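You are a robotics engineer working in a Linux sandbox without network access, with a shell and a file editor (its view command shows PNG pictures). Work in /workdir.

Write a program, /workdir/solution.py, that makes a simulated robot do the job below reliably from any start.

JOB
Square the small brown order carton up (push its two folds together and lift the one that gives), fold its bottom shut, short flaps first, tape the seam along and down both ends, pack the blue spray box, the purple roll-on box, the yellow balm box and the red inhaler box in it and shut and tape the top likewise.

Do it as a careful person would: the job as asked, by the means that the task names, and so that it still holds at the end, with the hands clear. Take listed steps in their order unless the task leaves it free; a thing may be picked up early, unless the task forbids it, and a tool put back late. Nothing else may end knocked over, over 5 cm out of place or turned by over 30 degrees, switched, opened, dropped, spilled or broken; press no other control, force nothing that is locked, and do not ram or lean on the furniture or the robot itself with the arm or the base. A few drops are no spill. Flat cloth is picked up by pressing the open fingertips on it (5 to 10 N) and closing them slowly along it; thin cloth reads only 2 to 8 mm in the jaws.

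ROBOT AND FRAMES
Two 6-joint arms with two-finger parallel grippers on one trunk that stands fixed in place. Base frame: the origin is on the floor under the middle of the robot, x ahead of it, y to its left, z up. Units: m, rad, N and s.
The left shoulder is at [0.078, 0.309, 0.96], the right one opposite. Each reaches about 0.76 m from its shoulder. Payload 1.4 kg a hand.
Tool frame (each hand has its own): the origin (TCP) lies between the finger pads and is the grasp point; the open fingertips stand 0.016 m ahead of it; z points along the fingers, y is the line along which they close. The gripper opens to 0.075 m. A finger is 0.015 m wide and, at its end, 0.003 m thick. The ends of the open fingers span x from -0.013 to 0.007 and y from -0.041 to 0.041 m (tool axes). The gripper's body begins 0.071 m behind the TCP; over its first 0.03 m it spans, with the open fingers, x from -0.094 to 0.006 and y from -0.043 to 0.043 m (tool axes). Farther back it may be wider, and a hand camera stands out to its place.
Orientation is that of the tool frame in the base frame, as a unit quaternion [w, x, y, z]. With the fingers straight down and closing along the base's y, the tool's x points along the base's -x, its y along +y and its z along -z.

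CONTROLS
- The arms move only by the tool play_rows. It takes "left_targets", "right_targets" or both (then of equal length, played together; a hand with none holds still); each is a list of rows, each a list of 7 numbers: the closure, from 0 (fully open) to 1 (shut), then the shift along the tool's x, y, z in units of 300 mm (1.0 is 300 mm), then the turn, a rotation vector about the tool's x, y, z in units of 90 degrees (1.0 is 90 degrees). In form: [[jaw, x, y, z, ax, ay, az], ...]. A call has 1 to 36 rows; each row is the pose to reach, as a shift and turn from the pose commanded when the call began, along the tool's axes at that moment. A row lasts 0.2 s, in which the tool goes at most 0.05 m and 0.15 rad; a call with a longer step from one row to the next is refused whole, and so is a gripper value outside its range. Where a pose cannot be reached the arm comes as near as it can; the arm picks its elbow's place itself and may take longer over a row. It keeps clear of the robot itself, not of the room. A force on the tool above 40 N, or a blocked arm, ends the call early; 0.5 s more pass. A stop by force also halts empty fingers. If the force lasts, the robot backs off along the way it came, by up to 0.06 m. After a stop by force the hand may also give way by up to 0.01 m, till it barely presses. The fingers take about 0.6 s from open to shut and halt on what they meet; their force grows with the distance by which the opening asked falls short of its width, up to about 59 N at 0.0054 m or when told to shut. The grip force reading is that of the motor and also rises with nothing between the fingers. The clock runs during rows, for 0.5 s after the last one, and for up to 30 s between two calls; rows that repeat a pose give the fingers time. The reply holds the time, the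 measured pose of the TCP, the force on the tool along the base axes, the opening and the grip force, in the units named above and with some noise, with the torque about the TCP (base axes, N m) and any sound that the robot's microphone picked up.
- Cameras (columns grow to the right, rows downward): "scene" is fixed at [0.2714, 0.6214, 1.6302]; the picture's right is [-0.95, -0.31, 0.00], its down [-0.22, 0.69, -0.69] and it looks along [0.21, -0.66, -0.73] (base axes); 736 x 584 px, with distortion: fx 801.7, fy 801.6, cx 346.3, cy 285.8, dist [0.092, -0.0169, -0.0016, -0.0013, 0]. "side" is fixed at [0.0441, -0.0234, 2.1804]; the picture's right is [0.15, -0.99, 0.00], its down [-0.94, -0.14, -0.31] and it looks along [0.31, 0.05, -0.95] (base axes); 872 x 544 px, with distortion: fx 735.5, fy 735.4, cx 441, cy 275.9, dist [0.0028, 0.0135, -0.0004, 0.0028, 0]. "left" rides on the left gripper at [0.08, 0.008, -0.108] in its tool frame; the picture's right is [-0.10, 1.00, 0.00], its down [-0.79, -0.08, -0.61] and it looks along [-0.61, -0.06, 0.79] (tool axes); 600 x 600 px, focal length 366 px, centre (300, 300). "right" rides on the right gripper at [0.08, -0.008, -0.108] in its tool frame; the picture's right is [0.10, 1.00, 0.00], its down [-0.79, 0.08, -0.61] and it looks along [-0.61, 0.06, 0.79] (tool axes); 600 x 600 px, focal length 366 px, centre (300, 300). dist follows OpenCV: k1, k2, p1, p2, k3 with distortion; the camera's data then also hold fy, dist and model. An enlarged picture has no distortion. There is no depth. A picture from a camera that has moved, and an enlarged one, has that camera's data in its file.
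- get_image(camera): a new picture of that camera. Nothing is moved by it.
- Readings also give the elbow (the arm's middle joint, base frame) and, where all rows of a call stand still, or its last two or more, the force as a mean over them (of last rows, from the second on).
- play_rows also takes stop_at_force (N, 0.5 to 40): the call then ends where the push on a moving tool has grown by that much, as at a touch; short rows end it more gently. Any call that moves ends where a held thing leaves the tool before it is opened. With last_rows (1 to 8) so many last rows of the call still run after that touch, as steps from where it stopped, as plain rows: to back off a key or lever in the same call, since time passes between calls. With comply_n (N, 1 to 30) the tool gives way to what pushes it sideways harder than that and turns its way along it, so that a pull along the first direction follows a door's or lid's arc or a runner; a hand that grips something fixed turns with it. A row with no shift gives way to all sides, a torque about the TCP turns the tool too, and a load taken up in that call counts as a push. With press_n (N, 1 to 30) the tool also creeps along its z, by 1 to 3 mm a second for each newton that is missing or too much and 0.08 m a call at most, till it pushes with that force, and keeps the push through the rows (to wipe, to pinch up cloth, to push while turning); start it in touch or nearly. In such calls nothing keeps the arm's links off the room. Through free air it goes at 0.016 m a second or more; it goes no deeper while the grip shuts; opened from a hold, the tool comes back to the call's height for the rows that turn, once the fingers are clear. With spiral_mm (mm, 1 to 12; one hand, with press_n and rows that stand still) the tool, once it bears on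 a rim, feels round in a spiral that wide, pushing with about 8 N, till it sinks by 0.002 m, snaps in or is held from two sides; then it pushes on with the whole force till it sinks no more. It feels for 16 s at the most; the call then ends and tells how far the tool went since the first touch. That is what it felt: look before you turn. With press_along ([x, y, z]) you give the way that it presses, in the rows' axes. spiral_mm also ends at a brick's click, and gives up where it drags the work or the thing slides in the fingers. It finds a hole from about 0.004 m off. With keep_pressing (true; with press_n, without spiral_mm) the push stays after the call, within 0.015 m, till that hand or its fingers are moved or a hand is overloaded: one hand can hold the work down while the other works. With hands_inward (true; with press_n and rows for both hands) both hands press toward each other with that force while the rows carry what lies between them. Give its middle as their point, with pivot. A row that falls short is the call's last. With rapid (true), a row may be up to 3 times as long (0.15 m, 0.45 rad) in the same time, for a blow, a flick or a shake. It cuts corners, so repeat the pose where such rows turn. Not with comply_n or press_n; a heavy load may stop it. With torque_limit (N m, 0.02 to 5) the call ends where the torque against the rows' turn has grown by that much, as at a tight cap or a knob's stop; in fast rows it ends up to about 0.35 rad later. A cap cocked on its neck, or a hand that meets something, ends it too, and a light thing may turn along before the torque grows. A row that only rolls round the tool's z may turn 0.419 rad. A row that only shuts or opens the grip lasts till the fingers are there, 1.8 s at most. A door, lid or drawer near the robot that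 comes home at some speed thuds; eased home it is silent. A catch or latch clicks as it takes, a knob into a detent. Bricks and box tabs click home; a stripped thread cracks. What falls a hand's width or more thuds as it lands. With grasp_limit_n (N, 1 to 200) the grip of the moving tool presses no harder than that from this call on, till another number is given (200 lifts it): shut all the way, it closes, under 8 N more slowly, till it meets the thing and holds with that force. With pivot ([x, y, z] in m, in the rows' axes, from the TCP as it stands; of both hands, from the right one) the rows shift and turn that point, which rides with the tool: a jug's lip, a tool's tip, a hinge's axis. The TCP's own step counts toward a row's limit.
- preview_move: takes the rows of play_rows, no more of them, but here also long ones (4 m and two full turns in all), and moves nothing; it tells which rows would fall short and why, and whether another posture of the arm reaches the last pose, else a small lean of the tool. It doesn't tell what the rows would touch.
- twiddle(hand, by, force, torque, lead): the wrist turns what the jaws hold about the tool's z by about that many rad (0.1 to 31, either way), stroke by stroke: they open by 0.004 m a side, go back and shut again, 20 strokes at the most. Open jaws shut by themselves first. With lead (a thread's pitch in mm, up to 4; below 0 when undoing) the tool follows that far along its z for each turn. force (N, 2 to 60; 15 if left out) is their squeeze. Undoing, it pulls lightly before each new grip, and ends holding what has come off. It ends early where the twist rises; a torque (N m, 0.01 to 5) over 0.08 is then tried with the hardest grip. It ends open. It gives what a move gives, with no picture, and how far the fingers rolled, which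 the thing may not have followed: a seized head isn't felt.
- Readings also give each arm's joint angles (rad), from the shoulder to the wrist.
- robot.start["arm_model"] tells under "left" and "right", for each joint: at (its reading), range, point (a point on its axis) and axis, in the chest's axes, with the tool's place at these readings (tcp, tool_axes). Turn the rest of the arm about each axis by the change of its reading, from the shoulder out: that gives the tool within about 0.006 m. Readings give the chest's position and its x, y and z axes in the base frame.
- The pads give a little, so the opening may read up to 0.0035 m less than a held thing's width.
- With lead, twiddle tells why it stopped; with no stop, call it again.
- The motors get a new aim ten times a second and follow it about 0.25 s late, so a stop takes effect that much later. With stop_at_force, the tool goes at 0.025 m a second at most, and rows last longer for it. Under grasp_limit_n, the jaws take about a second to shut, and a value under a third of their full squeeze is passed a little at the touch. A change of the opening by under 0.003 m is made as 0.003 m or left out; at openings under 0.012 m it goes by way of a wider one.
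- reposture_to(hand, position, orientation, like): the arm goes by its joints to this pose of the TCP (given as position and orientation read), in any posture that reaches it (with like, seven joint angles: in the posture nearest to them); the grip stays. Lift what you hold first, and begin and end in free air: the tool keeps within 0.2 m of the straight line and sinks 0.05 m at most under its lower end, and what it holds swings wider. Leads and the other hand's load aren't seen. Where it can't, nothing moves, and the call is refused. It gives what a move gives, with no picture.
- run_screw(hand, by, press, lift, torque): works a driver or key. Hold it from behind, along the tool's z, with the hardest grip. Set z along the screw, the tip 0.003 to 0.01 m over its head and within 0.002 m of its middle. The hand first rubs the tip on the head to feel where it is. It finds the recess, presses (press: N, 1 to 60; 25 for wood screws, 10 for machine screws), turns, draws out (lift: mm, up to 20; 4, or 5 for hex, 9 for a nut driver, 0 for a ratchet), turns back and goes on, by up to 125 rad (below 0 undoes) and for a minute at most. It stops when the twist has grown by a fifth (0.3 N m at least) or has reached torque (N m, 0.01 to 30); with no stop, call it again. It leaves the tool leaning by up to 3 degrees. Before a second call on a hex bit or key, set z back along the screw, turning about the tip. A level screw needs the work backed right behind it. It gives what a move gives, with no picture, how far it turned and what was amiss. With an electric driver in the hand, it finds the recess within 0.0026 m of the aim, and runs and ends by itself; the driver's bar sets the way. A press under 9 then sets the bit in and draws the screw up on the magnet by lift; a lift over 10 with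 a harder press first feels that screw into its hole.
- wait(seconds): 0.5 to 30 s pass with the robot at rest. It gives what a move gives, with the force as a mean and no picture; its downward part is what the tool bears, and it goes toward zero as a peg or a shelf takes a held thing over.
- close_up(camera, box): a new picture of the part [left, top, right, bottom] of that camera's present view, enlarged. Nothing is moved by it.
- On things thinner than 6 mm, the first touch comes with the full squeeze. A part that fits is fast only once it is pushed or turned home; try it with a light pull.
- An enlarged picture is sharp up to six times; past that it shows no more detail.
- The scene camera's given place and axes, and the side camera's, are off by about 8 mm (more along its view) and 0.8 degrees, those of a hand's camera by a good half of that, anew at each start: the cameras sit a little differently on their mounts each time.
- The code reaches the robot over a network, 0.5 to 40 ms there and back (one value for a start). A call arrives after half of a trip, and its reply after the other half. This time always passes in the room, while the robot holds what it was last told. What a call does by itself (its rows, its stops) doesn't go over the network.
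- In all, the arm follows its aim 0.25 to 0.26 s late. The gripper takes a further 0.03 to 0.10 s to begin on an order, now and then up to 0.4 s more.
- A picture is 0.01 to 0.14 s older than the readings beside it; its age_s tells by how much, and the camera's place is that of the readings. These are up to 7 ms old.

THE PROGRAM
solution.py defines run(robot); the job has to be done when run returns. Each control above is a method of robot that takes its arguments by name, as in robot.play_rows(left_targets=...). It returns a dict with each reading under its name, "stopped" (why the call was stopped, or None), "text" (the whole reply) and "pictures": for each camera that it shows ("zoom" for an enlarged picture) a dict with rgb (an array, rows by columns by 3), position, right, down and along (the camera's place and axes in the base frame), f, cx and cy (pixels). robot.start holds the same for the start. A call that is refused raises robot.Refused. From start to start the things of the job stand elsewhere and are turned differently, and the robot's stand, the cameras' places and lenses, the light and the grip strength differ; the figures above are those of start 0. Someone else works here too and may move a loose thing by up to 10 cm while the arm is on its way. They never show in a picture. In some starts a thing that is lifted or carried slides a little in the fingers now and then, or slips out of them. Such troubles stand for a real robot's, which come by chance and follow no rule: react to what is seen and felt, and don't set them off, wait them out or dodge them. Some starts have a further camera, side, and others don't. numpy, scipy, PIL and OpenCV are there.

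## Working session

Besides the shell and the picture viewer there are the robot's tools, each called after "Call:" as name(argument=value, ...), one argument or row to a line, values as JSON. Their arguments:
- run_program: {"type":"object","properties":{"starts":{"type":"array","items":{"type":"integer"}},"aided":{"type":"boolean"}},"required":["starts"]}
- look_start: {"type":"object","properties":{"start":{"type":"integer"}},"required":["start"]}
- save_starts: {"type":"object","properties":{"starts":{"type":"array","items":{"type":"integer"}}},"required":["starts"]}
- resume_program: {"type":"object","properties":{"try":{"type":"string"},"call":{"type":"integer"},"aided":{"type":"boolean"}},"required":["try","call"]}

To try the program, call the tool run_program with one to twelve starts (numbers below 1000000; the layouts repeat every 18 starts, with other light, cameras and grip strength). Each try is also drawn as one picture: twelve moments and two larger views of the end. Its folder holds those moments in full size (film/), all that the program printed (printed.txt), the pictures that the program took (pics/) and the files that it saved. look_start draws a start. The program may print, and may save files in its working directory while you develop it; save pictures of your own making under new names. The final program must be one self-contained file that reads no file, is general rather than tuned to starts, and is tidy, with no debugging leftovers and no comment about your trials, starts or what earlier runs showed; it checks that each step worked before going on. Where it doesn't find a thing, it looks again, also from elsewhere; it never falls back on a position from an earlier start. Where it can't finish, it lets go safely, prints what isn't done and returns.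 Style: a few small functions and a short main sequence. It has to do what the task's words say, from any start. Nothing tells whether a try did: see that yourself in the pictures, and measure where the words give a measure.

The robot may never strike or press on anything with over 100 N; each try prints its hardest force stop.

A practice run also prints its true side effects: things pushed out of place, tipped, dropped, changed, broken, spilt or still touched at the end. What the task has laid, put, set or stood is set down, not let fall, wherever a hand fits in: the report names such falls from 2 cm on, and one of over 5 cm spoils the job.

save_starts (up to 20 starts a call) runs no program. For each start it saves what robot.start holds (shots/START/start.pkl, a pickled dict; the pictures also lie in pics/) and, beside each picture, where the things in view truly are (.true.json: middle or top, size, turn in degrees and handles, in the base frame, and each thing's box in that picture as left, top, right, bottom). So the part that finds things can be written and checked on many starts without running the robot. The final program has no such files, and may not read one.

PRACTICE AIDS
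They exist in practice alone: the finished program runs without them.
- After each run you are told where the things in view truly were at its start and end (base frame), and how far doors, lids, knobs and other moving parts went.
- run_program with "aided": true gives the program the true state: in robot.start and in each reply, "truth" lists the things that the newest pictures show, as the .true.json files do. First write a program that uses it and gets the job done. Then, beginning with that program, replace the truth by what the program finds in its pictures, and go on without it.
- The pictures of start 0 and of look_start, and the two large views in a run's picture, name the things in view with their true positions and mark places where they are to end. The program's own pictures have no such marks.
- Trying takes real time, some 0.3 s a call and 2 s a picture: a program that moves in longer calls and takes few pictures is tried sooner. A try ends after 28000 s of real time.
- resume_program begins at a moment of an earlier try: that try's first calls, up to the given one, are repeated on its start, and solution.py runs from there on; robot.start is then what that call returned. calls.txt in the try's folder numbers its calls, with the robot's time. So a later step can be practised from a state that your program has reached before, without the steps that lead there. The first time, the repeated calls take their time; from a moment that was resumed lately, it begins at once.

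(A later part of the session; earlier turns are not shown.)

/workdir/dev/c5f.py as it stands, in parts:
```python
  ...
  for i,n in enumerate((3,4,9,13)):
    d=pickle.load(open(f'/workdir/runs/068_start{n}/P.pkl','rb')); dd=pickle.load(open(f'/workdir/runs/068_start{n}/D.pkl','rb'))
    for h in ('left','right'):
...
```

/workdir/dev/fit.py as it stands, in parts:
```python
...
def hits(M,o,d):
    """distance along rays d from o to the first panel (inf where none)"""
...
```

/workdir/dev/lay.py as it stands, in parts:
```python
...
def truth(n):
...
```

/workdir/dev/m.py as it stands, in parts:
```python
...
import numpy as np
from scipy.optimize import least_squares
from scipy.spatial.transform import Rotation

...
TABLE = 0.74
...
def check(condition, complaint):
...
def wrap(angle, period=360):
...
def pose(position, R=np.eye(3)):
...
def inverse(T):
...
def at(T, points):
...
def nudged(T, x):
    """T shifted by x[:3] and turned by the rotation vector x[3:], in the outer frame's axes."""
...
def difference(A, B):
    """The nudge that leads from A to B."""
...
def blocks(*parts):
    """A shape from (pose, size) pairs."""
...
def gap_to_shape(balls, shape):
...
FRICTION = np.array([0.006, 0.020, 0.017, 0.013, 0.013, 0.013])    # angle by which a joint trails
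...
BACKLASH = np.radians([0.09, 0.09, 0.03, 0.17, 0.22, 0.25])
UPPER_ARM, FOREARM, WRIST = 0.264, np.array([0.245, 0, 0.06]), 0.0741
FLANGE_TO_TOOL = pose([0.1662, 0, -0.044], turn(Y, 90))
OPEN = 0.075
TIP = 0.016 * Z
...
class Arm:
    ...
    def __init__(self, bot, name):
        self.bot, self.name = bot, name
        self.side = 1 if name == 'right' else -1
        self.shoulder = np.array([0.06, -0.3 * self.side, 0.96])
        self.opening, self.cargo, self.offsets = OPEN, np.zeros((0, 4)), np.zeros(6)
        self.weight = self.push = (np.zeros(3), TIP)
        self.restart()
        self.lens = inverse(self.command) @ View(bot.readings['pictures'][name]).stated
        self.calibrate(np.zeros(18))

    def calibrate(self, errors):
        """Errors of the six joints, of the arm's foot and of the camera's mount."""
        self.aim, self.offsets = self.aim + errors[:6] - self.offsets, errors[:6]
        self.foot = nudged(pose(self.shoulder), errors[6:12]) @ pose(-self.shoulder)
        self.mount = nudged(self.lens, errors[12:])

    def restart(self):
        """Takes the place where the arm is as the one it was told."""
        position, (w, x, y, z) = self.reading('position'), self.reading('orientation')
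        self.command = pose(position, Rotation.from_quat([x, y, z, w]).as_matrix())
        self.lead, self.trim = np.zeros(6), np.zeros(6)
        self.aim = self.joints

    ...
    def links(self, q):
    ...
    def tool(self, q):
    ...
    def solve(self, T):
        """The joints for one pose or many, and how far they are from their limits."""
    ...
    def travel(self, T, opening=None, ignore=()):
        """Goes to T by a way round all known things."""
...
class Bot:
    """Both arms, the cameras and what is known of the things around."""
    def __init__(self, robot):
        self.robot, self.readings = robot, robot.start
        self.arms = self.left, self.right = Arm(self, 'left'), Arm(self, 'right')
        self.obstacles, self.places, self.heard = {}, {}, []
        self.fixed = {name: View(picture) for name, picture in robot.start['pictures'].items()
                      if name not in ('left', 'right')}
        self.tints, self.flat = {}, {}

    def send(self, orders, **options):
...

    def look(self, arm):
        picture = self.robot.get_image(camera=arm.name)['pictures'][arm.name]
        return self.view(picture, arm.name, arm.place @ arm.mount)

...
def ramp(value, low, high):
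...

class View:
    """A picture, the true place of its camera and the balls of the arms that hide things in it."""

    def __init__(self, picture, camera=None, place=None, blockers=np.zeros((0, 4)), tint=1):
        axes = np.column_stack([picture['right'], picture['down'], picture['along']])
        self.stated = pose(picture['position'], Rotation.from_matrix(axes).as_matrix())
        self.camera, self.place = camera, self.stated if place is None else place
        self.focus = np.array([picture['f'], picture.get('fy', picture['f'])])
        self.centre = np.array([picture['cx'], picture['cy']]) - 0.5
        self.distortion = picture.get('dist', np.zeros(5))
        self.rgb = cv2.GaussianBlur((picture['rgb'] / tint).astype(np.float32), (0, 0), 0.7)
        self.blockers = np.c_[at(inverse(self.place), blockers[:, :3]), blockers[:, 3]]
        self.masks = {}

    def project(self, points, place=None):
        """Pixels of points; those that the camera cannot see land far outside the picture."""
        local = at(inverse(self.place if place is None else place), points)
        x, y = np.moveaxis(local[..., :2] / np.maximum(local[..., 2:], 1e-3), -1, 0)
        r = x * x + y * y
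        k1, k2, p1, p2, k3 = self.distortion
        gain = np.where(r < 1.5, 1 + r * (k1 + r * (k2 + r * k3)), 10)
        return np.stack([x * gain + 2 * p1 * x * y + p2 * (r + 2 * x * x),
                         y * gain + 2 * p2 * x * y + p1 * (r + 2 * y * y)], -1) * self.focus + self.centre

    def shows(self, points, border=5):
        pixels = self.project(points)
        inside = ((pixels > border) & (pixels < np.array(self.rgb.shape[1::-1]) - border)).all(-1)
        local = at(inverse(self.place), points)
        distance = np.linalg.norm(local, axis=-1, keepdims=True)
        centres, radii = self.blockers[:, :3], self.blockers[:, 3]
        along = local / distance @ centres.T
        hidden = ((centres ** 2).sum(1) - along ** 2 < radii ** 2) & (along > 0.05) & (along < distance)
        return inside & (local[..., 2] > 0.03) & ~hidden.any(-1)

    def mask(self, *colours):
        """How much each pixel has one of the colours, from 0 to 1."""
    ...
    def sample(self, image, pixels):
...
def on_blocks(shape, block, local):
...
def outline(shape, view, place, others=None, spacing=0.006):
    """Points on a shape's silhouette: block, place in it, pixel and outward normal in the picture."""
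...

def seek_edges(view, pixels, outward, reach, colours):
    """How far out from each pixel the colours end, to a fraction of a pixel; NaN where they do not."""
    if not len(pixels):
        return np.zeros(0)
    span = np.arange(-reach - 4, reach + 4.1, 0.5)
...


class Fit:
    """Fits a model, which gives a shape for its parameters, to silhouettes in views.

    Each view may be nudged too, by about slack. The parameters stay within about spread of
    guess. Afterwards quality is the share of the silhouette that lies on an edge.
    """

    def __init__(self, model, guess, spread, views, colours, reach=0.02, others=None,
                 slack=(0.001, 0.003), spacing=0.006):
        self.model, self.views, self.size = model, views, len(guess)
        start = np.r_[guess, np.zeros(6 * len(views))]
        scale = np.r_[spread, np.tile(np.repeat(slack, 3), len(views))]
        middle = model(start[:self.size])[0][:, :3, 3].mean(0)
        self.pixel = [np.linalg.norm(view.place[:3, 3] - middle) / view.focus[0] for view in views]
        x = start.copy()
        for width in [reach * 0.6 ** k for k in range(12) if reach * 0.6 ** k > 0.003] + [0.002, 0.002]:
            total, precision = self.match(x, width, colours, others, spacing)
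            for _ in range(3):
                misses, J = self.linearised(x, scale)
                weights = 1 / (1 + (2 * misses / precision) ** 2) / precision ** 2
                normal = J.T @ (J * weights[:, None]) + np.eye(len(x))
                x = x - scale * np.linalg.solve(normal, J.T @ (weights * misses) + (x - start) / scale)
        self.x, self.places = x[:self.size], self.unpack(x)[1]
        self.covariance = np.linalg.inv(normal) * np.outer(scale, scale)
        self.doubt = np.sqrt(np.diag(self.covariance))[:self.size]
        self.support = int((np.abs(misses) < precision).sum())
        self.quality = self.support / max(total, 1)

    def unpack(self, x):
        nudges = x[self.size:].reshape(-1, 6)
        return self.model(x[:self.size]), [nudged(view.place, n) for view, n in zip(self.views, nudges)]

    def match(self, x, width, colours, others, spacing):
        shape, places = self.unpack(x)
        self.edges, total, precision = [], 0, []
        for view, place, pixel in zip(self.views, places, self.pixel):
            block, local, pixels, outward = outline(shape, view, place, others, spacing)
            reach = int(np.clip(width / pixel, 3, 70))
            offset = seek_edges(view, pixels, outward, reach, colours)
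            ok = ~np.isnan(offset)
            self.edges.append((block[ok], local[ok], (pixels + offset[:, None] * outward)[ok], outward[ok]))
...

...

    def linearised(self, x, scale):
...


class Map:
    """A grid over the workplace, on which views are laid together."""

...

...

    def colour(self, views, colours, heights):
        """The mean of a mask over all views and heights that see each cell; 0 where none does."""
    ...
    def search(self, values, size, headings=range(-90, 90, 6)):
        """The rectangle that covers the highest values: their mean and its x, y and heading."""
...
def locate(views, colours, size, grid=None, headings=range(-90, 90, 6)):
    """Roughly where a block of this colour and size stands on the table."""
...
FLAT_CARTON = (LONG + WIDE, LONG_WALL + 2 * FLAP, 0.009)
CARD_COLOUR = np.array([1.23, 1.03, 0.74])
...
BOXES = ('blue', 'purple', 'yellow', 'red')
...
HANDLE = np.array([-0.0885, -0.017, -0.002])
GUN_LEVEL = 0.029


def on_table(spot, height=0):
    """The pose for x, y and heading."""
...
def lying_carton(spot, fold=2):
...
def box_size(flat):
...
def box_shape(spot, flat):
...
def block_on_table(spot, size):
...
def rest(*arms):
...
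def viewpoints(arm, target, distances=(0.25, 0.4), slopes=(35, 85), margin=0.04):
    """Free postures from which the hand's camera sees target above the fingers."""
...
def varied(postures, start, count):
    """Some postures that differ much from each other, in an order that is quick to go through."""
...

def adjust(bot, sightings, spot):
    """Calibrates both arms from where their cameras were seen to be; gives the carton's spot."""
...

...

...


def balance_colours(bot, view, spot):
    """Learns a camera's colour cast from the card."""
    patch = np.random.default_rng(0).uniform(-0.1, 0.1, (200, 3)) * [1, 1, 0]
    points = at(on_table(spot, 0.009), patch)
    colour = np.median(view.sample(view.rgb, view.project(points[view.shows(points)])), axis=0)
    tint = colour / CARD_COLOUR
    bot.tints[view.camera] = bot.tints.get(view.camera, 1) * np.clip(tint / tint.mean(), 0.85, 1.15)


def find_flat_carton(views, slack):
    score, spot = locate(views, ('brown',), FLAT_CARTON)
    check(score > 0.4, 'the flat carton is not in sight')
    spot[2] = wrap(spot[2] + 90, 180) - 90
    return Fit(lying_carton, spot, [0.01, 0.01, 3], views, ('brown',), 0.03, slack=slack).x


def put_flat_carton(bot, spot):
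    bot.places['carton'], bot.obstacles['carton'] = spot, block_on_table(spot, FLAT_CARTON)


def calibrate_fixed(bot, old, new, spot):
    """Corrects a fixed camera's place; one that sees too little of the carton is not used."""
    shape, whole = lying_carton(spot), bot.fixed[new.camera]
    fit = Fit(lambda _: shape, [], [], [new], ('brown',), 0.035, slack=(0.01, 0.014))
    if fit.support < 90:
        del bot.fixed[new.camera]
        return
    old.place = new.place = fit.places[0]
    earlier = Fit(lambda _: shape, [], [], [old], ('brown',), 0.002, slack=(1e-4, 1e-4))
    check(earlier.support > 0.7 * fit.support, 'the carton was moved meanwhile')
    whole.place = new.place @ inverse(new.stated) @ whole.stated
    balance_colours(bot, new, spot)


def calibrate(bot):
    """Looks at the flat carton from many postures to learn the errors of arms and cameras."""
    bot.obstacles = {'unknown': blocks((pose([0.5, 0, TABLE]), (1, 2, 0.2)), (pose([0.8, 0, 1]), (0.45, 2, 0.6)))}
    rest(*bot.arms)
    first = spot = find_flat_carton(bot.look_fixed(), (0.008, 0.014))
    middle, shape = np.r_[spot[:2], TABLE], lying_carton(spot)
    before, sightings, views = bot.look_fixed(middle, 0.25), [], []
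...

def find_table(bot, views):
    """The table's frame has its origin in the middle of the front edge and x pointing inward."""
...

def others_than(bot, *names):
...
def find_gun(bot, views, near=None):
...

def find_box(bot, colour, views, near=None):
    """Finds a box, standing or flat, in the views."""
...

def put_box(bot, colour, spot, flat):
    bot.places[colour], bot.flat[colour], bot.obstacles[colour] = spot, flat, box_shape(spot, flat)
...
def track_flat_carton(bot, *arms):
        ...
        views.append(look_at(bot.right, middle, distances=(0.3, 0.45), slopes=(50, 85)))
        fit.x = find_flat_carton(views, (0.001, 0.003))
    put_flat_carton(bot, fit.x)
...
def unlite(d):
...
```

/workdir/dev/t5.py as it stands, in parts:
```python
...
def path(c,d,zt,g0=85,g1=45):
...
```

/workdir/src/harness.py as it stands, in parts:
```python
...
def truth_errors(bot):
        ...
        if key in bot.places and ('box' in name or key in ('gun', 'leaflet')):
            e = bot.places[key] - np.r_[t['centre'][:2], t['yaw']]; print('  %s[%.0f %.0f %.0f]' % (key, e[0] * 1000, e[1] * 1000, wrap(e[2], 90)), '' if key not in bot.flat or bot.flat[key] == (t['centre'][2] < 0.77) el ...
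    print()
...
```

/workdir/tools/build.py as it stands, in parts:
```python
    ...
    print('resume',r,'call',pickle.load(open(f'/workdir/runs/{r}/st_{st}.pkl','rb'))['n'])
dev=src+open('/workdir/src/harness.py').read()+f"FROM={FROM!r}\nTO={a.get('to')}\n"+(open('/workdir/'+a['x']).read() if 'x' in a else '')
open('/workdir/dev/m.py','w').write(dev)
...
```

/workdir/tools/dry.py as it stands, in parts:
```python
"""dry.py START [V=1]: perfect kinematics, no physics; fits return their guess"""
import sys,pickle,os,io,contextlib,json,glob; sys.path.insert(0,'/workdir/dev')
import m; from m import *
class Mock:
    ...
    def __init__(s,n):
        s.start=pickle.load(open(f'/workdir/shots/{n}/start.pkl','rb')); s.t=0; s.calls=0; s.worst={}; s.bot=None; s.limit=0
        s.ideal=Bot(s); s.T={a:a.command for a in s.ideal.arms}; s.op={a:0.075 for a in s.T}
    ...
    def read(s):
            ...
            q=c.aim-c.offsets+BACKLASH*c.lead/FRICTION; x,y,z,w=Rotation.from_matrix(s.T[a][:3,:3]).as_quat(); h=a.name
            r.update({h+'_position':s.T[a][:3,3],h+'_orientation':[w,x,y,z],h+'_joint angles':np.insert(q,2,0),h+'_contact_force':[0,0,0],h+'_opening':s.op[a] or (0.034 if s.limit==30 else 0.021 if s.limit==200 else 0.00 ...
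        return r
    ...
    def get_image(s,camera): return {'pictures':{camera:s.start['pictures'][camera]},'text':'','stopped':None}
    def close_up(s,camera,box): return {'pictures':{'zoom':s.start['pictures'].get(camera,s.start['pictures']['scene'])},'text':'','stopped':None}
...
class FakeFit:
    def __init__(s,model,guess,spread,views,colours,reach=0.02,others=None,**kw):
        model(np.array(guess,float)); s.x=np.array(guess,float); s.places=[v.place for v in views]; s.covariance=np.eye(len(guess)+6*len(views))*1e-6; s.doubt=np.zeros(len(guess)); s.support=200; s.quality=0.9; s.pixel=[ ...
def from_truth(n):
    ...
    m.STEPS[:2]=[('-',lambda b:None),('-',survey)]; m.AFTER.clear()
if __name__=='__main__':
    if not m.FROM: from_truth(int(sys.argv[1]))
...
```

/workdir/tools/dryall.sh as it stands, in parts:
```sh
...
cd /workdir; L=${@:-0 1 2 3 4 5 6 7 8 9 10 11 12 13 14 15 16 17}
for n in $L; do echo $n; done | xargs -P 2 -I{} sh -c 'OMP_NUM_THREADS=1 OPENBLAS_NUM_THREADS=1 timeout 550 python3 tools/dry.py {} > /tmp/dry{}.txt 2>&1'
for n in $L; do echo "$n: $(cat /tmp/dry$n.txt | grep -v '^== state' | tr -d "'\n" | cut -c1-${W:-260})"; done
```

```bash
cd /workdir; cp -r src /tmp/src_v1; python3 - <<'E'
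import re
def sub(path,a,b):
    s=open(path).read(); assert s.count(a)==1,(path,a,s.count(a)); open(path,'w').write(s.replace(a,b))
def between(path,a,b,new):
    s=open(path).read(); i=s.index(a); j=s.index(b,i) if b else len(s); open(path,'w').write(s[:i]+new+s[j:])
p2='src/p2_arm.py'; p3='src/p3_vision.py'; p4='src/p4_things.py'
sub(p2,'''UPPER_ARM, FOREARM''','''JOINT_NOISE = np.radians([0.1, 0.12, 0.12, 0.2, 0.2, 0.2])
CAMERAS = ('left', 'right', 'scene', 'side')
# how far off may be each arm's joints, foot and camera mount, and then each fixed camera
ERROR_SPREAD = np.r_[np.tile([8, 14, 8, 35, 20, 45, 8, 3, 4, 12, 12, 1, 5, 5, 5, 7, 7, 7], 2),
                     np.tile([9, 9, 9, 14, 14, 14], 2)] / 1000
UPPER_ARM, FOREARM''')
between(p2,'    def calibrate(self, errors):','    def restart',
'''    def calibrate(self, errors):
        """Errors of the six joints, of the arm's foot and of the camera's mount."""
        self.aim, self.offsets = self.aim + errors[:6] - self.offsets, errors[:6]
        self.foot, self.mount = self.fixtures(errors)

    def fixtures(self, errors):
        return nudged(pose(self.shoulder), errors[6:12]) @ pose(-self.shoulder), nudged(self.lens, errors[12:])

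''')
sub(p2,'''        self.fixed = {name: View(picture) for name, picture in robot.start['pictures'].items()
                      if name not in ('left', 'right')}
        self.tints, self.flat = {}, {}
''','''        self.errors, self.root = np.zeros(len(ERROR_SPREAD)), np.diag(ERROR_SPREAD)
        self.fixed = {name: View(picture, name) for name, picture in robot.start['pictures'].items()
                      if name in CAMERAS[2:]}
        self.tints, self.flat = {}, {}
''')
between(p2,'    def look(self, arm):',None,
'''    def eye(self, view, errors):
        """Where the camera of a view was, given the errors of arms and cameras."""
        k = CAMERAS.index(view.camera)
        if view.camera in self.fixed:
            whole = self.fixed[view.camera].stated
            return nudged(whole, errors[24 + 6 * k:][:6]) @ inverse(whole) @ view.stated
        arm, own = self.arms[k], errors[18 * k:][:18]
        foot, mount = arm.fixtures(own)
        return foot @ arm.links(view.encoders + own[:6])[-1] @ mount

    def learn(self, shift, covariance):
        """Improves the calibration; both are given in units of its present doubt."""
        self.errors = self.errors + self.root @ shift
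        self.root = self.root @ np.linalg.cholesky(covariance)
        for k, arm in enumerate(self.arms):
            arm.calibrate(self.errors[18 * k:][:18])
        for view in self.fixed.values():
            view.place = self.eye(view, self.errors)

    def view(self, picture, camera):
        view, k = View(picture, camera, self.tints.get(camera, 1)), CAMERAS.index(camera)
        view.encoders = self.arms[k].encoders if k < 2 else None
        view.place = self.eye(view, self.errors)
        view.rates = np.column_stack([difference(view.place, self.eye(view, self.errors + step)) / 1e-5
                                      for step in 1e-5 * np.eye(len(self.errors))])
        shake = view.rates[:, 18 * k:][:, :6] * JOINT_NOISE if k < 2 else np.zeros((6, 6))
        view.noise = np.linalg.cholesky(shake @ shake.T + 0.0004 ** 2 * np.eye(6))
        balls = np.concatenate([arm.balls(arm.joints)[:-len(arm.cargo) or None] for arm in self.arms])
        view.blockers = np.c_[at(inverse(view.place), balls[:, :3]), balls[:, 3]]
        return view

    def look(self, arm):
        return self.view(self.robot.get_image(camera=arm.name)['pictures'][arm.name], arm.name)

    def look_fixed(self, target=None, radius=0.2):
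        """Views of the fixed cameras, enlarged around target if there is one."""
        views = []
        for name, whole in self.fixed.items():
            if target is None:
                picture = self.robot.get_image(camera=name)['pictures'][name]
            else:
                size = np.array(whole.rgb.shape[1::-1])
                reach = radius * whole.focus[0] / np.linalg.norm(whole.place[:3, 3] - target)
                half = size / 2 * np.clip(2 * reach / size[1], 1 / 6, 0.99)
                middle = np.clip(whole.project(target), half, size - half)
                box = np.r_[middle - half, middle + half].astype(int).tolist()
                picture = self.robot.close_up(camera=name, box=box)['pictures']['zoom']
            views.append(self.view(picture, name))
        return views


''')
between(p3,'class View:','    def project',
'''class View:
    """A picture, the true place of its camera and the balls of the arms that hide things in it."""

    def __init__(self, picture, camera=None, tint=1):
        axes = np.column_stack([picture['right'], picture['down'], picture['along']])
        self.place = self.stated = pose(picture['position'], Rotation.from_matrix(axes).as_matrix())
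        self.focus = np.array([picture['f'], picture.get('fy', picture['f'])])
        self.centre = np.array([picture['cx'], picture['cy']]) - 0.5
        self.distortion = picture.get('dist', np.zeros(5))
        self.rgb = cv2.GaussianBlur((picture['rgb'] / tint).astype(np.float32), (0, 0), 0.7)
        self.camera, self.masks = camera, {}

''')
between(p3,'class Fit:','class Map:',
'''class Fit:
    """Fits a model, which gives a shape for its parameters, to silhouettes in views.

    The parameters stay within about spread of guess. The calibration may change too, within its
    doubt and toward pull, and each view by its own noise. Afterwards quality is the share of the
    silhouette that lies on an edge, and support the number of such points.
    """

    def __init__(self, bot, model, guess, spread, views, colours, reach=0.02, others=None, pull=0):
        self.bot, self.model, self.views, self.guess = bot, model, views, np.array(guess, float)
        self.spread, self.shared = np.array(spread), slice(len(guess), len(guess) + len(bot.errors))
        prior = np.zeros(self.shared.stop + 6 * len(views))
        x, prior[self.shared], self.links = prior.copy(), pull, []
        for k, view in enumerate(views):
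            view.place = bot.eye(view, bot.errors)
            own = view.noise @ np.eye(6, 6 * len(views), 6 * k)
            self.links.append(block_diag(np.diag(self.spread), np.c_[view.rates @ bot.root, own]))
        for width in [reach * 0.6 ** k for k in range(12) if reach * 0.6 ** k > 0.003] + [0.002, 0.002]:
            self.match(x, width, colours, others)
            for _ in range(3):
                normal, slope = self.equations(x)
                x = x - np.linalg.solve(normal + np.eye(len(x)), slope + x - prior)
        self.x, self.places = self.unpack(x)
        self.shift, self.covariance = x[self.shared], np.linalg.inv(normal + np.eye(len(x)))
        self.doubt = np.sqrt(np.diag(self.covariance))[:len(guess)] * self.spread
        self.support = sum(self.hits)
        self.quality = self.support / max(sum(self.totals), 1)

    def teach(self):
        self.bot.learn(self.shift, self.covariance[self.shared, self.shared])

    def unpack(self, x):
        return (self.guess + self.spread * x[:len(self.guess)],
                [nudged(view.place, link[-6:] @ x) for view, link in zip(self.views, self.links)])

    def match(self, x, width, colours, others):
        parameters, places = self.unpack(x)
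        shape, self.edges, self.totals = self.model(parameters), [], []
        for view, place in zip(self.views, places):
            block, local, pixels, outward = outline(shape, view, place, others)
            distance = np.linalg.norm(place[:3, 3] - shape[0][:, :3, 3].mean(0))
            reach = int(np.clip(width * view.focus[0] / distance, 3, 70))
            offset = seek_edges(view, pixels, outward, reach, colours)
            ok = ~np.isnan(offset)
            self.edges.append((block[ok], local[ok], (pixels + offset[:, None] * outward)[ok], outward[ok] * 2 / reach))
            self.totals.append(len(ok))

    def misses(self, k, shape, place):
        block, local, pixels, outward = self.edges[k]
        return ((self.views[k].project(on_blocks(shape, block, local), place) - pixels) * outward).sum(1)

    def equations(self, x):
        parameters, places = self.unpack(x)
        shape, normal, slope, self.hits = self.model(parameters), 0, 0, []
        shapes = [self.model(parameters + step) for step in 1e-5 * np.eye(len(parameters))]
        for k, (place, link) in enumerate(zip(places, self.links)):
            misses = self.misses(k, shape, place)
            changed = [self.misses(k, other, place) for other in shapes]
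            changed += [self.misses(k, shape, nudged(place, step)) for step in 1e-5 * np.eye(6)]
            J = (changed - misses) / 1e-5
            weighted = J / (1 + 4 * misses ** 2)
            normal, slope = normal + link.T @ (weighted @ J.T) @ link, slope + link.T @ (weighted @ misses)
            self.hits.append(int((np.abs(misses) < 1).sum()))
        return normal, slope


''')
sub('src/p1_geometry.py','from scipy.optimize import least_squares\n','from scipy.linalg import block_diag\n')
between(p4,'def adjust(','def find_table',
'''def balance_colours(bot, view, spot):
    """Learns a camera's colour cast from the card."""
    patch = np.random.default_rng(0).uniform(-0.1, 0.1, (200, 3)) * [1, 1, 0]
    points = at(on_table(spot, 0.009), patch)
    if view.shows(points).sum() > 20:
        tint = np.median(view.sample(view.rgb, view.project(points[view.shows(points)])), axis=0) / CARD_COLOUR
        bot.tints[view.camera] = np.clip(bot.tints.get(view.camera, 1) * tint / tint.mean(), 0.85, 1.15)


def fingertip_pixels(arm, views):
    """Where the open fingers end in a hand's pictures: they are what stays dark in all of them."""
    brightest, pixels = np.max([view.rgb.max(-1) for view in views], 0), []
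    for column, row in views[0].project(FINGERTIPS, arm.lens).round().astype(int) - 50:
        window = brightest[row:row + 100, column:column + 100]
        light = np.median(window[:20])
        dark = cv2.morphologyEx(ramp(window, 0.7 * light, 0.55 * light), cv2.MORPH_OPEN, np.ones((3, 3)))
        widths = dark.sum(1)
        top = np.argmax(widths > 3)
        check(top > 0, 'the fingertips are not clearly seen')
        pixels.append((column + np.average(np.arange(100), weights=dark[top:top + 4].sum(0)),
                       row + top - (widths[top] - 3) / (widths[top] - widths[top - 1])))
    return np.array(pixels)


def fingertip_equations(bot, arm, views):
    """What the fingertips in a hand's pictures tell of the errors, linearised."""
    def pixels(errors):
        return views[0].project(FINGERTIPS, arm.fixtures(errors[18 * bot.arms.index(arm):][:18])[1]).ravel() / 1.5

    rates = np.column_stack([pixels(bot.errors + step) - pixels(bot.errors) for step in 1e-5 * np.eye(48)]) / 1e-5
    return rates, fingertip_pixels(arm, views).ravel() / 1.5 - pixels(bot.errors) + rates @ bot.errors


def find_flat_carton(bot, views):
    score, spot = locate(views, ('brown',), FLAT_CARTON)
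    check(score > 0.4, 'the flat carton is not in sight')
    spot[2] = wrap(spot[2] + 90, 180) - 90
    return Fit(bot, lying_carton, spot, [0.02, 0.02, 5], views, ('brown',), 0.03).x


def put_flat_carton(bot, spot):
    bot.places['carton'], bot.obstacles['carton'] = spot, block_on_table(spot, FLAT_CARTON)


def sight(bot, view, shape, reach):
    """Whether a view shows the shape well; the calibration learns from it if so."""
    fit = Fit(bot, lambda _: shape, [], [], [view], ('brown',), reach)
    if fit.quality > 0.5 and fit.support > 60:
        fit.teach()
        return True


def settle_calibration(bot, spot, views, equations):
    """Weighs all views of the carton and the fingertips together; gives the carton's spot."""
    rates, seen = (np.concatenate(part) for part in zip(*equations))
    covariance = np.linalg.inv(rates.T @ rates + np.diag(ERROR_SPREAD ** -2))
    bot.root = np.linalg.cholesky(covariance)
    pull = np.linalg.solve(bot.root, covariance @ rates.T @ seen - bot.errors)
    fit = Fit(bot, lying_carton, spot, [0.03, 0.03, 5], views, ('brown',), 0.008, pull=pull)
    check(np.mean(np.array(fit.hits) < 0.4 * np.array(fit.totals)) < 0.2, 'the views of the carton do not agree')
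    fit.teach()
    return fit.x


def calibrate(bot):
    """Looks at the flat carton from many postures to learn the errors of arms and cameras."""
    bot.obstacles = {'unknown': blocks((pose([0.5, 0, TABLE]), (1, 2, 0.2)), (pose([0.8, 0, 1]), (0.45, 2, 0.6)))}
    bot.errors, bot.root = 0 * bot.errors, np.diag(ERROR_SPREAD)
    bot.learn(0 * bot.errors, np.eye(len(bot.errors)))
    rest(*bot.arms)
    spot = find_flat_carton(bot, bot.look_fixed())
    middle, shape, equations = np.r_[spot[:2], TABLE], lying_carton(spot), []
    views = [view for view in bot.look_fixed(middle, 0.25) if sight(bot, view, shape, 0.035)]
    for arm in bot.arms:
        own = []
        for q in varied(viewpoints(arm, middle, (0.27, 0.42)), arm.aim, 8):
            arm.travel(arm.tool(q), OPEN)
            view = bot.look(arm)
            own += [view] if sight(bot, view, shape, 0.025 if len(own) > 1 else 0.07) else []
        check(len(own) > 4, 'the %s camera saw too little of the carton' % arm.name)
        equations.append(fingertip_equations(bot, arm, own))
        views += own
        rest(arm)
    put_flat_carton(bot, settle_calibration(bot, spot, views, equations))
    for view in {view.camera: view for view in views}.values():
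        balance_colours(bot, view, bot.places['carton'])


''')
sub(p4,'GUN_LEVEL = 0.029\n','GUN_LEVEL = 0.029\nFINGERTIPS = np.array([[0.0067, -0.039, 0.0127], [0.0067, 0.039, 0.0127]])\n')
for f in ('src/p4_things.py','src/p5_boxes.py','src/p6_square.py'):
    s=open(f).read(); s=re.sub(r'Fit\((?!bot)','Fit(bot, ',s); s=s.replace("find_flat_carton(views, (0.001, 0.003))","find_flat_carton(bot, views)"); open(f,'w').write(s)
sub('tools/dry.py',"def __init__(s,model,guess,","def teach(s): pass\n    def __init__(s,bot,model,guess,")
sub('tools/dry.py',"s.support=200;","s.support=200; s.hits=s.totals=[100]*len(views); s.shift=np.zeros(48);")
E
python3 tools/build.py
cat > dev/c6.py <<'E'
"""offline replay of calibration on run 068 data"""
import sys; sys.path.insert(0,'/workdir/dev')
from m import *
import lay
class R0: pass
def make(n):
    r=R0(); r.start=pickle.load(open(f'/workdir/shots/{n}/start.pkl','rb')); bot=Bot(r); r.n=0
    return bot,pickle.load(open(f'/workdir/runs/068_start{n}/D.pkl','rb'))
def mkview(bot,o):
    a=getattr(bot,o['arm']); bot.readings=dict(bot.readings); bot.readings[a.name+'_joint angles']=np.insert(o['q'],2,0); a.lead=o['lead']
    v=bot.view(dict(o['pic'],rgb=cv2.imdecode(o['jpg'],1)),a.name); v.blockers=np.c_[at(inverse(o['place']),o['balls'][:,:3]),o['balls'][:,3]]; return v
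def fixedviews(bot,d):
    out=[]
    for l in d['fixed']:
        u=unlite(l); v=bot.view(bot.robot.start['pictures'][u.camera],u.camera); v.rgb=u.rgb; v.blockers=u.blockers; out.append(v)
    return out
def report(bot,n,tag):
    P=[o for o in pickle.load(open(f'/workdir/runs/068_start{n}/P.pkl','rb'))['P'] if o['support']>120]; E=[]
    for o in P:
        a=getattr(bot,o['arm']); T=a.tool(o['q']-BACKLASH*o['lead']/FRICTION+a.offsets); C=T@a.mount; p=at(T,TIP); E.append(np.r_[p,at(o['T']@inverse(C),p)-p,a.side])
    E=np.array(E); A=np.zeros((len(E),2,3)); A[:,0,0]=A[:,1,1]=1; A[:,0,2]=-E[:,1]+E[:,1].mean(); A[:,1,2]=E[:,0]-E[:,0].mean()
    g=np.linalg.lstsq(A.reshape(-1,3),E[:,3:5].ravel(),rcond=None)[0]; E[:,3:5]-=A@g
    print(n,tag,'gauge',g[:2]*1000,'%.2f'%np.degrees(g[2]),*[' | mean %s rms %s'%((E[E[:,6]==s,3:6].mean(0)*1000).round(1),(np.sqrt((E[E[:,6]==s,3:6]**2).mean(0))*1000).round(1)) for s in (-1,1)])
def run_cal(n,pick=(0,2,4,6,7,9,11,13)):
    bot,d=make(n); fv=fixedviews(bot,d); spot=find_flat_carton(bot,fv); shape=lying_carton(spot); eq=[]
    views=[v for v in fv if sight(bot,v,shape,0.035)]
    for arm in bot.arms:
        own=[]; D=[o for o in d['D'] if o['arm']==arm.name and o['tag']=='v']
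        for i in pick:
            v=mkview(bot,D[i]); own+=[v] if sight(bot,v,shape,0.025 if len(own)>1 else 0.07) else []
        eq.append(fingertip_equations(bot,arm,own)); views+=own
    report(bot,n,'pass1 %d'%len(views)); t=time.time()
    put_flat_carton(bot,settle_calibration(bot,spot,views,eq)); report(bot,n,'batch %.1fs'%(time.time()-t))
    for view in {view.camera: view for view in views}.values(): balance_colours(bot, view, bot.places['carton'])
    return bot,d
if __name__=='__main__':
    for n in (3,4,9,13): bot,d=run_cal(n); print('    mount',bot.errors[12:15]*1000,bot.errors[30:33]*1000)
E
time python3 dev/c6.py
```

```text
3 pass1 18 gauge [10.384 -1.518] -0.35  | mean [-0.4  0.2  0.4] rms [1.  1.3 1.5]  | mean [ 0.5 -0.2 -0.3] rms [1.8 1.6 1.1]
3 batch 1.4s gauge [4.611 0.271] -0.27  | mean [-0.2 -0.   0.3] rms [1.  1.3 1.5]  | mean [ 0.3  0.  -0.3] rms [1.8 1.6 1.2]
    mount [-2.051  5.085 -4.588] [3.033 2.462 1.618]
4 pass1 18 gauge [-6.851  0.121] -0.04  | mean [-0.3 -4.4  2.1] rms [2.9 5.8 4.3]  | mean [ 0.3  4.6 -0.4] rms [2.5 4.8 1.6]
4 batch 1.4s gauge [-6.628 -1.665] -0.11  | mean [0.1 0.3 0.9] rms [1.5 2.7 2.1]  | mean [-0.1 -0.3 -0.1] rms [2.  1.3 1.5]
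    mount [ 2.315 -4.399 -2.124] [-1.45   2.295 -1.518]
9 pass1 18 gauge [0.508 5.095] 0.40  | mean [ 0.1 -0.5  1. ] rms [1.7 2.6 2.2]  | mean [-0.2  0.5 -1. ] rms [1.6 1.5 2.2]
9 batch 1.4s gauge [ 2.771 -1.409] -0.05  | mean [ 0.1 -0.2  0.8] rms [1.4 2.2 2.3]  | mean [-0.2  0.3 -0.8] rms [1.5 1.2 2.1]
    mount [10.351  5.239 -5.015] [  5.296  -4.979 -11.88 ]
13 pass1 18 gauge [ 4.851 -0.654] 0.03  | mean [ 0.   0.4 -0.6] rms [2.8 3.8 3.4]  | mean [-0.1 -0.5 -0.7] rms [1.7 2.  1.9]
13 batch 1.1s gauge [-6.645  0.304] 0.18  | mean [0.4 1.  0. ] rms [2.4 3.3 3.3]  | mean [-0.5 -1.3 -0.2] rms [1.7 2.3 1.8]
    mount [-2.716 -4.151  7.323] [1.366 4.505 1.558]
real	0m22.797s
user	0m41.987s
sys	0m0.633s
```

```bash
cd /workdir; cat > tools/ed.py <<'E'
def sub(path,a,b):
    s=open(path).read(); assert s.count(a)==1,(path,a,s.count(a)); open(path,'w').write(s.replace(a,b))
def between(path,a,b,new):
    s=open(path).read(); assert s.count(a)==1,(path,a,s.count(a)); i=s.index(a); j=s.index(b,i) if b else len(s); open(path,'w').write(s[:i]+new+s[j:])
import glob
def _p(k): return (glob.glob(f'/workdir/src/p{k}*.py') or [None])[0]
p1,p2,p3,p4,p5,p6,p7,p8,p9=[_p(k) for k in range(1,10)]; H='/workdir/src/harness.py'
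E
python3 - <<'E'
import sys; sys.path.insert(0,'tools')
from ed import *
between(p4,'def find_box(','def put_box',
'''def box_candidates(bot, colour, views):
    """Rough spots where the views show a box of this colour on the table, standing or flat."""
    grid = Map()
    x, y, _ = np.moveaxis(at(inverse(bot.table), grid.points), -1, 0)
    allowed = (x > -0.04) & (x < bot.table_size[0]) & (np.abs(y) < bot.table_size[1] / 2 + 0.04)
    allowed &= gap_to_shape(np.insert(grid.points + (TABLE + GUN_LEVEL) * Z, 3, 0, -1)[:, :, None], bot.obstacles['gun']) > 0.01
    for flat in (False, True):
        size = box_size(flat)
        heights = size[2] * np.array([0.2, 0.5, 0.9])
        values = (grid.colour(views, (colour,), heights) - grid.colour(views, ('green',), heights)) * allowed
        score, spot = grid.search(values, size)
        if score > 0.15:
            yield spot, flat


def fit_box(bot, colour, spot, flat, views, reach):
    return Fit(bot, lambda s: box_shape(s, flat), spot, [reach, reach, 800 * reach], views, (colour, 'white'), reach,
               others_than(bot, colour))


def accept_box(bot, colour, fit, flat, least):
    if fit.quality > least and fit.support > 40 and (fit.doubt < [0.003, 0.003, 2]).all():
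        put_box(bot, colour, fit.x, flat)
        if fit.quality > 0.6:
            fit.teach()
        return True


def find_box(bot, colour, views, least=0.5):
    """Whether the views show the box clearly anywhere on the table."""
    fits = [(fit_box(bot, colour, spot, flat, views, 0.018), flat) for spot, flat in box_candidates(bot, colour, views)]
    return fits and accept_box(bot, colour, *max(fits, key=lambda found: found[0].quality), least)


''')
E
python3 tools/build.py
cat > dev/c7.py <<'E'
from c6 import *
rng=np.random.default_rng(0)
for n in map(int,sys.argv[1:]):
    bot,d=run_cal(n); t=lay.truth(n); base=(bot.errors.copy(),bot.root.copy(),dict(bot.obstacles),dict(bot.places))
    D={a:[o for o in d['D'] if o['arm']==a and o['tag']=='v'] for a in ('left','right')}
    tb={k.split()[0]:b for k,b in t.items() if k.endswith('box') and k.split()[0] in BOXES}
    for rep in range(3):
        bot.errors,bot.root,bot.obstacles,bot.places=base[0].copy(),base[1].copy(),dict(base[2]),dict(base[3]); bot.learn(np.zeros(48),np.eye(48))
        views=fixedviews(bot,d)+[mkview(bot,D['left'][i]) for i in rng.choice(range(14,28),2,False)]+[mkview(bot,D['right'][i]) for i in rng.choice(range(20,len(D['right'])),2,False)]
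        find_table(bot,views); find_gun(bot,views); t0=time.time()
        for k in range(2):
            row=''
            for c in BOXES:
                fits=[(fit_box(bot,c,s,f,views,0.018),f) for s,f in box_candidates(bot,c,views)]; tf=tb[c]['centre'][2]<0.77
                row+=' | %s '%c[0]+' '.join('%s%.2f'%('*' if f==tf else '',x.quality) for x,f in fits)
                if fits and accept_box(bot,c,*max(fits,key=lambda f:f[0].quality),0.3): e=bot.places[c]-np.r_[tb[c]['centre'][:2],tb[c]['yaw']]; row+=' [%.0f %.0f %.0f]'%(e[0]*1000,e[1]*1000,wrap(e[2],90))
            print(row)
        report(bot,n,'after %.0fs'%(time.time()-t0))
E
cd dev; export OMP_NUM_THREADS=1 OPENBLAS_NUM_THREADS=1; (python3 c7.py 3 4 > /tmp/a.txt 2>&1 &  python3 c7.py 9 13 > /tmp/b.txt 2>&1; wait); grep -v pass1 /tmp/a.txt /tmp/b.txt -h
```

```text
3 batch 1.2s gauge [4.611 0.271] -0.27  | mean [-0.2 -0.   0.3] rms [1.  1.3 1.5]  | mean [ 0.3  0.  -0.3] rms [1.8 1.6 1.2]
 | b 0.11 *0.59 | p 0.13 *0.59 | y 0.20 *0.51 | r *0.58 0.27
 | b 0.11 *0.59 | p 0.13 *0.59 | y 0.20 *0.51 | r *0.58 0.27
3 after 18s gauge [4.611 0.271] -0.27  | mean [-0.2 -0.   0.3] rms [1.  1.3 1.5]  | mean [ 0.3  0.  -0.3] rms [1.8 1.6 1.2]
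 | b 0.13 *0.65 | p 0.10 *0.69 | y *0.48 | r *0.45 0.18
 | b 0.13 *0.65 | p 0.10 *0.69 | y *0.48 | r *0.45 0.18
3 after 17s gauge [4.611 0.271] -0.27  | mean [-0.2 -0.   0.3] rms [1.  1.3 1.5]  | mean [ 0.3  0.  -0.3] rms [1.8 1.6 1.2]
 | b 0.20 *0.54 | p 0.11 *0.65 | y 0.12 *0.48 | r *0.41 0.22
 | b 0.20 *0.54 | p 0.11 *0.65 | y 0.12 *0.48 | r *0.41 0.22
3 after 19s gauge [4.611 0.271] -0.27  | mean [-0.2 -0.   0.3] rms [1.  1.3 1.5]  | mean [ 0.3  0.  -0.3] rms [1.8 1.6 1.2]
4 batch 1.2s gauge [-6.628 -1.665] -0.11  | mean [0.1 0.3 0.9] rms [1.5 2.7 2.1]  | mean [-0.1 -0.3 -0.1] rms [2.  1.3 1.5]
 | b *0.54 0.13 | p *0.45 0.09 | y 0.13 *0.41 | r *0.50 0.12
 | b *0.54 0.13 | p *0.45 0.09 | y 0.13 *0.41 | r *0.50 0.12
4 after 19s gauge [-6.628 -1.665] -0.11  | mean [0.1 0.3 0.9] rms [1.5 2.7 2.1]  | mean [-0.1 -0.3 -0.1] rms [2.  1.3 1.5]
 | b *0.65 0.08 | p *0.43 0.15 | y 0.13 *0.49 | r *0.45 0.08
 | b *0.65 0.08 | p *0.43 0.15 | y 0.13 *0.49 | r *0.45 0.08
4 after 20s gauge [-6.628 -1.665] -0.11  | mean [0.1 0.3 0.9] rms [1.5 2.7 2.1]  | mean [-0.1 -0.3 -0.1] rms [2.  1.3 1.5]
 | b *0.44 0.16 | p *0.47 0.19 | y 0.11 *0.49 | r *0.62 0.08
 | b *0.44 0.16 | p *0.47 0.19 | y 0.11 *0.49 | r *0.62 0.08
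4 after 22s gauge [-6.628 -1.665] -0.11  | mean [0.1 0.3 0.9] rms [1.5 2.7 2.1]  | mean [-0.1 -0.3 -0.1] rms [2.  1.3 1.5]
9 batch 1.2s gauge [ 2.771 -1.409] -0.05  | mean [ 0.1 -0.2  0.8] rms [1.4 2.2 2.3]  | mean [-0.2  0.3 -0.8] rms [1.5 1.2 2.1]
 | b 0.15 *0.49 | p 0.22 *0.56 | y *0.47 0.23 | r 0.16 *0.55
 | b 0.15 *0.49 | p 0.22 *0.56 | y *0.47 0.23 | r 0.16 *0.55
9 after 19s gauge [ 2.771 -1.409] -0.05  | mean [ 0.1 -0.2  0.8] rms [1.4 2.2 2.3]  | mean [-0.2  0.3 -0.8] rms [1.5 1.2 2.1]
 | b 0.21 *0.59 | p 0.13 *0.39 | y *0.43 0.16 | r 0.17 *0.51
 | b 0.21 *0.59 | p 0.13 *0.39 | y *0.43 0.16 | r 0.17 *0.51
9 after 19s gauge [ 2.771 -1.409] -0.05  | mean [ 0.1 -0.2  0.8] rms [1.4 2.2 2.3]  | mean [-0.2  0.3 -0.8] rms [1.5 1.2 2.1]
 | b 0.23 *0.60 | p 0.11 *0.48 | y *0.43 0.16 | r 0.18 *0.43
 | b 0.23 *0.60 | p 0.11 *0.48 | y *0.43 0.16 | r 0.18 *0.43
9 after 21s gauge [ 2.771 -1.409] -0.05  | mean [ 0.1 -0.2  0.8] rms [1.4 2.2 2.3]  | mean [-0.2  0.3 -0.8] rms [1.5 1.2 2.1]
13 batch 1.4s gauge [-6.645  0.304] 0.18  | mean [0.4 1.  0. ] rms [2.4 3.3 3.3]  | mean [-0.5 -1.3 -0.2] rms [1.7 2.3 1.8]
 | b *0.61 0.31 | p 0.16 *0.54 | y *0.32 0.09 | r 0.12 *0.64
 | b *0.61 0.31 | p 0.16 *0.54 | y *0.32 0.09 | r 0.12 *0.64
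13 after 19s gauge [-6.645  0.304] 0.18  | mean [0.4 1.  0. ] rms [2.4 3.3 3.3]  | mean [-0.5 -1.3 -0.2] rms [1.7 2.3 1.8]
 | b *0.71 0.13 | p 0.20 *0.55 | y *0.38 0.20 | r 0.13 *0.57
 | b *0.71 0.13 | p 0.20 *0.55 | y *0.38 0.20 | r 0.13 *0.57
13 after 21s gauge [-6.645  0.304] 0.18  | mean [0.4 1.  0. ] rms [2.4 3.3 3.3]  | mean [-0.5 -1.3 -0.2] rms [1.7 2.3 1.8]
 | b *0.66 0.11 | p 0.17 *0.47 | y *0.37 0.10 | r 0.24 *0.52
 | b *0.66 0.11 | p 0.17 *0.47 | y *0.37 0.10 | r 0.24 *0.52
13 after 21s gauge [-6.645  0.304] 0.18  | mean [0.4 1.  0. ] rms [2.4 3.3 3.3]  | mean [-0.5 -1.3 -0.2] rms [1.7 2.3 1.8]
```

```bash
cd /workdir; python3 - <<'E'
import sys; sys.path.insert(0,'tools')
from ed import *
sub(p3,'''        self.doubt = np.sqrt(np.diag(self.covariance))[:len(guess)] * self.spread
''','''        apart = np.delete(np.delete(normal + np.eye(len(x)), self.shared, 0), self.shared, 1)
        self.doubt = np.sqrt(np.diag(np.linalg.inv(apart)))[:len(guess)] * self.spread
''')
sub(p3,'''        pixels = self.project(points)
        inside = ((pixels > border) & (pixels < np.array(self.rgb.shape[1::-1]) - border)).all(-1)
''','''        pixels, (rows, columns) = self.project(points), self.rgb.shape[:2]
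        last_row = 0.72 * rows if self.camera in CAMERAS[:2] else rows
        inside = ((pixels > border) & (pixels < np.array([columns, last_row]) - border)).all(-1)
''')
between(p3,'def seek_edges','class Fit:',
'''def seek_edges(view, pixels, outward, reach, colours, close):
    """How far out from each pixel the colours end, to a fraction of a pixel; NaN where they do not.

    If the pixels are close to the edge already, the place where the table begins counts too.
    """
    if not len(pixels):
        return np.zeros(0)
    span = np.arange(-reach - 4, reach + 4.1, 0.5)
    grid = pixels[:, None] + span[:, None] * outward[:, None]
    inner, rows = np.arange(8, len(span) - 8), np.arange(len(pixels))
    sums = np.cumsum([view.sample(view.mask(*colours), grid), -0.9 * close * view.sample(view.mask('green'), grid)], -1)
    drop = ((2 * sums[..., inner] - sums[..., inner - 7] - sums[..., inner + 7]) / 7).max(0)
    best = (drop * (1 - 0.4 * np.abs(span[inner]) / reach)).argmax(1)
    window = view.sample(view.rgb, grid[rows[:, None], inner[best][:, None] + np.arange(-7, 8)])
    inside, outside = window[:, :3].mean(1), window[:, -3:].mean(1)
    contrast = inside - outside - 0.8 * (inside - outside).mean(1, keepdims=True)
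    blend = np.einsum('nkc,nc->nk', window - outside[:, None], contrast)
    blend /= ((inside - outside) * contrast).sum(1, keepdims=True) + 1e-6
    gripper = (outside.max(1) < 75) & (np.ptp(outside, axis=1) < 0.17 * outside.max(1) + 3)
    offset = span[inner[best]] - 3.75 + np.clip(blend, -0.1, 1.1).sum(1) / 2
    return np.where((drop[rows, best] > 0.5) & ~gripper, offset, np.nan)


''')
sub(p3,'seek_edges(view, pixels, outward, reach, colours)\n','seek_edges(view, pixels, outward, reach, colours, width < 0.005)\n')
E
python3 tools/build.py; cd dev; sed -i 's/for k in range(2):/for k in range(1):/' c7.py; export OMP_NUM_THREADS=1 OPENBLAS_NUM_THREADS=1; (python3 c7.py 3 4 > /tmp/a.txt 2>&1 &  python3 c7.py 9 13 > /tmp/b.txt 2>&1; wait); grep -v pass1 /tmp/a.txt /tmp/b.txt -h
```

```text
3 batch 1.0s gauge [4.349 0.252] -0.30  | mean [-0.1 -0.1  0.4] rms [1.  1.3 1.5]  | mean [ 0.2  0.1 -0.3] rms [1.7 1.6 1.1]
 | b 0.12 *0.59 [-5 2 0] | p 0.16 *0.68 [-5 1 -1] | y 0.27 *0.58 [-5 1 0] | r *0.89 0.18 [-4 1 0]
3 after 10s gauge [4.385 0.478] -0.30  | mean [-0.1 -0.2  0.1] rms [1.  1.3 1.3]  | mean [ 0.1  0.2 -0.4] rms [1.7 1.6 1.2]
 | b 0.15 *0.66 [-5 1 -0] | p 0.13 *0.71 [-4 1 -0] | y *0.62 [-4 0 -0] | r *0.80 0.38 [-3 -0 0]
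3 after 9s gauge [3.738 0.941] -0.25  | mean [-0.2 -0.2  0.2] rms [1.  1.4 1.3]  | mean [ 0.2  0.3 -0.3] rms [1.8 1.6 1.2]
 | b 0.19 *0.55 [-5 2 -0] | p 0.13 *0.68 [-5 2 -0] | y 0.19 *0.60 [-4 1 0] | r *0.79 0.41 [-4 1 0]
3 after 10s gauge [4.118 0.74 ] -0.26  | mean [-0.1 -0.1 -0.1] rms [1.  1.3 1.3]  | mean [ 0.2  0.1 -0.3] rms [1.8 1.6 1.1]
4 batch 1.1s gauge [-6.644 -1.657] -0.12  | mean [0.2 0.3 0.9] rms [1.5 2.7 2.1]  | mean [-0.2 -0.3 -0.2] rms [2.  1.4 1.5]
 | b *0.64 0.18 [5 2 0] | p *0.58 0.23 [5 2 0] | y 0.16 *0.59 [5 3 -1] | r *0.86 0.22 [5 2 0]
4 after 9s gauge [-6.412 -1.461] -0.08  | mean [0.2 0.2 0.9] rms [1.5 2.5 1.9]  | mean [-0.2 -0.2 -0.2] rms [2.  1.3 1.5]
 | b *0.69 0.09 [5 3 0] | p *0.54 0.18 [5 3 -0] | y 0.17 *0.72 [5 4 -0] | r *0.85 0.17 [5 3 0]
4 after 8s gauge [-5.726 -1.267] -0.09  | mean [0.2 0.2 0.3] rms [1.5 2.5 1.7]  | mean [-0.2 -0.3 -0.2] rms [2.  1.3 1.5]
 | b *0.51 0.14 [4 4 0] | p *0.59 0.21 [5 4 0] | y 0.15 *0.59 [5 5 -1] | r *0.92 0.16 [5 3 0]
4 after 8s gauge [-5.971 -1.691] -0.14  | mean [0.2 0.3 0.8] rms [1.5 2.7 2. ]  | mean [-0.2 -0.3 -0.2] rms [2.  1.3 1.5]
9 batch 1.2s gauge [ 3.105 -1.329] -0.04  | mean [ 0.2 -0.2  0.7] rms [1.4 2.2 2.3]  | mean [-0.2  0.2 -0.8] rms [1.4 1.2 2.2]
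 | b 0.15 *0.50 [-8 4 0] | p 0.23 *0.64 [-4 3 0] | y *0.67 0.27 [-4 3 -0] | r 0.19 *0.70 [-3 3 -0]
9 after 9s gauge [ 1.941 -0.847] -0.01  | mean [ 0.1 -0.3 -0.6] rms [1.2 2.  1.6]  | mean [-0.1  0.3 -0.8] rms [1.3 1.3 2.2]
 | b 0.20 *0.65 [-3 3 0] | p 0.16 *0.55 [-2 2 0] | y *0.61 0.30 [-3 3 0] | r 0.26 *0.74 [-3 3 -0]
9 after 10s gauge [ 2.483 -1.072] -0.03  | mean [ 0.2 -0.3  0.1] rms [1.4 2.  1.8]  | mean [-0.2  0.4 -0.8] rms [1.5 1.2 2.2]
 | b 0.22 *0.64 [-4 4 0] | p 0.11 *0.67 [-2 3 -0] | y *0.62 0.15 [-3 3 -1] | r 0.18 *0.69 [-3 3 -0]
9 after 11s gauge [ 2.625 -1.067] -0.01  | mean [ 0.1 -0.3  0. ] rms [1.3 2.  1.7]  | mean [-0.1  0.3 -0.8] rms [1.4 1.2 2.2]
13 batch 1.1s gauge [-6.86   0.223] 0.24  | mean [0.1 0.8 0.4] rms [2.3 3.2 3.3]  | mean [-0.2 -1.  -0.2] rms [1.6 2.1 1.7]
 | b *0.78 0.35 [6 1 0] | p 0.19 *0.58 [7 2 -0] | y *0.51 0.12 [6 1 0] | r 0.17 *0.79 [6 0 0]
13 after 8s gauge [-6.303  0.977] 0.24  | mean [0.2 0.7 0.6] rms [2.3 3.3 3.1]  | mean [-0.3 -0.9 -0.2] rms [1.6 2.  1.7]
 | b *0.76 0.13 [5 3 0] | p 0.21 *0.62 [6 3 -1] | y *0.58 0.17 [5 -1 -4] | r 0.16 *0.81 [6 1 0]
13 after 8s gauge [-6.465  0.819] 0.25  | mean [0.2 0.7 0.5] rms [2.4 3.4 3.2]  | mean [-0.2 -0.9 -0.2] rms [1.6 2.1 1.7]
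 | b *0.79 0.15 [4 3 0] | p 0.22 *0.60 [5 3 -1] | y *0.67 0.12 [4 2 -0] | r 0.32 *0.84 [5 1 0]
13 after 8s gauge [-6.352  0.595] 0.28  | mean [0.2 0.8 0.4] rms [2.3 3.4 3.2]  | mean [-0.2 -1.1 -0.2] rms [1.6 2.1 1.7]
```

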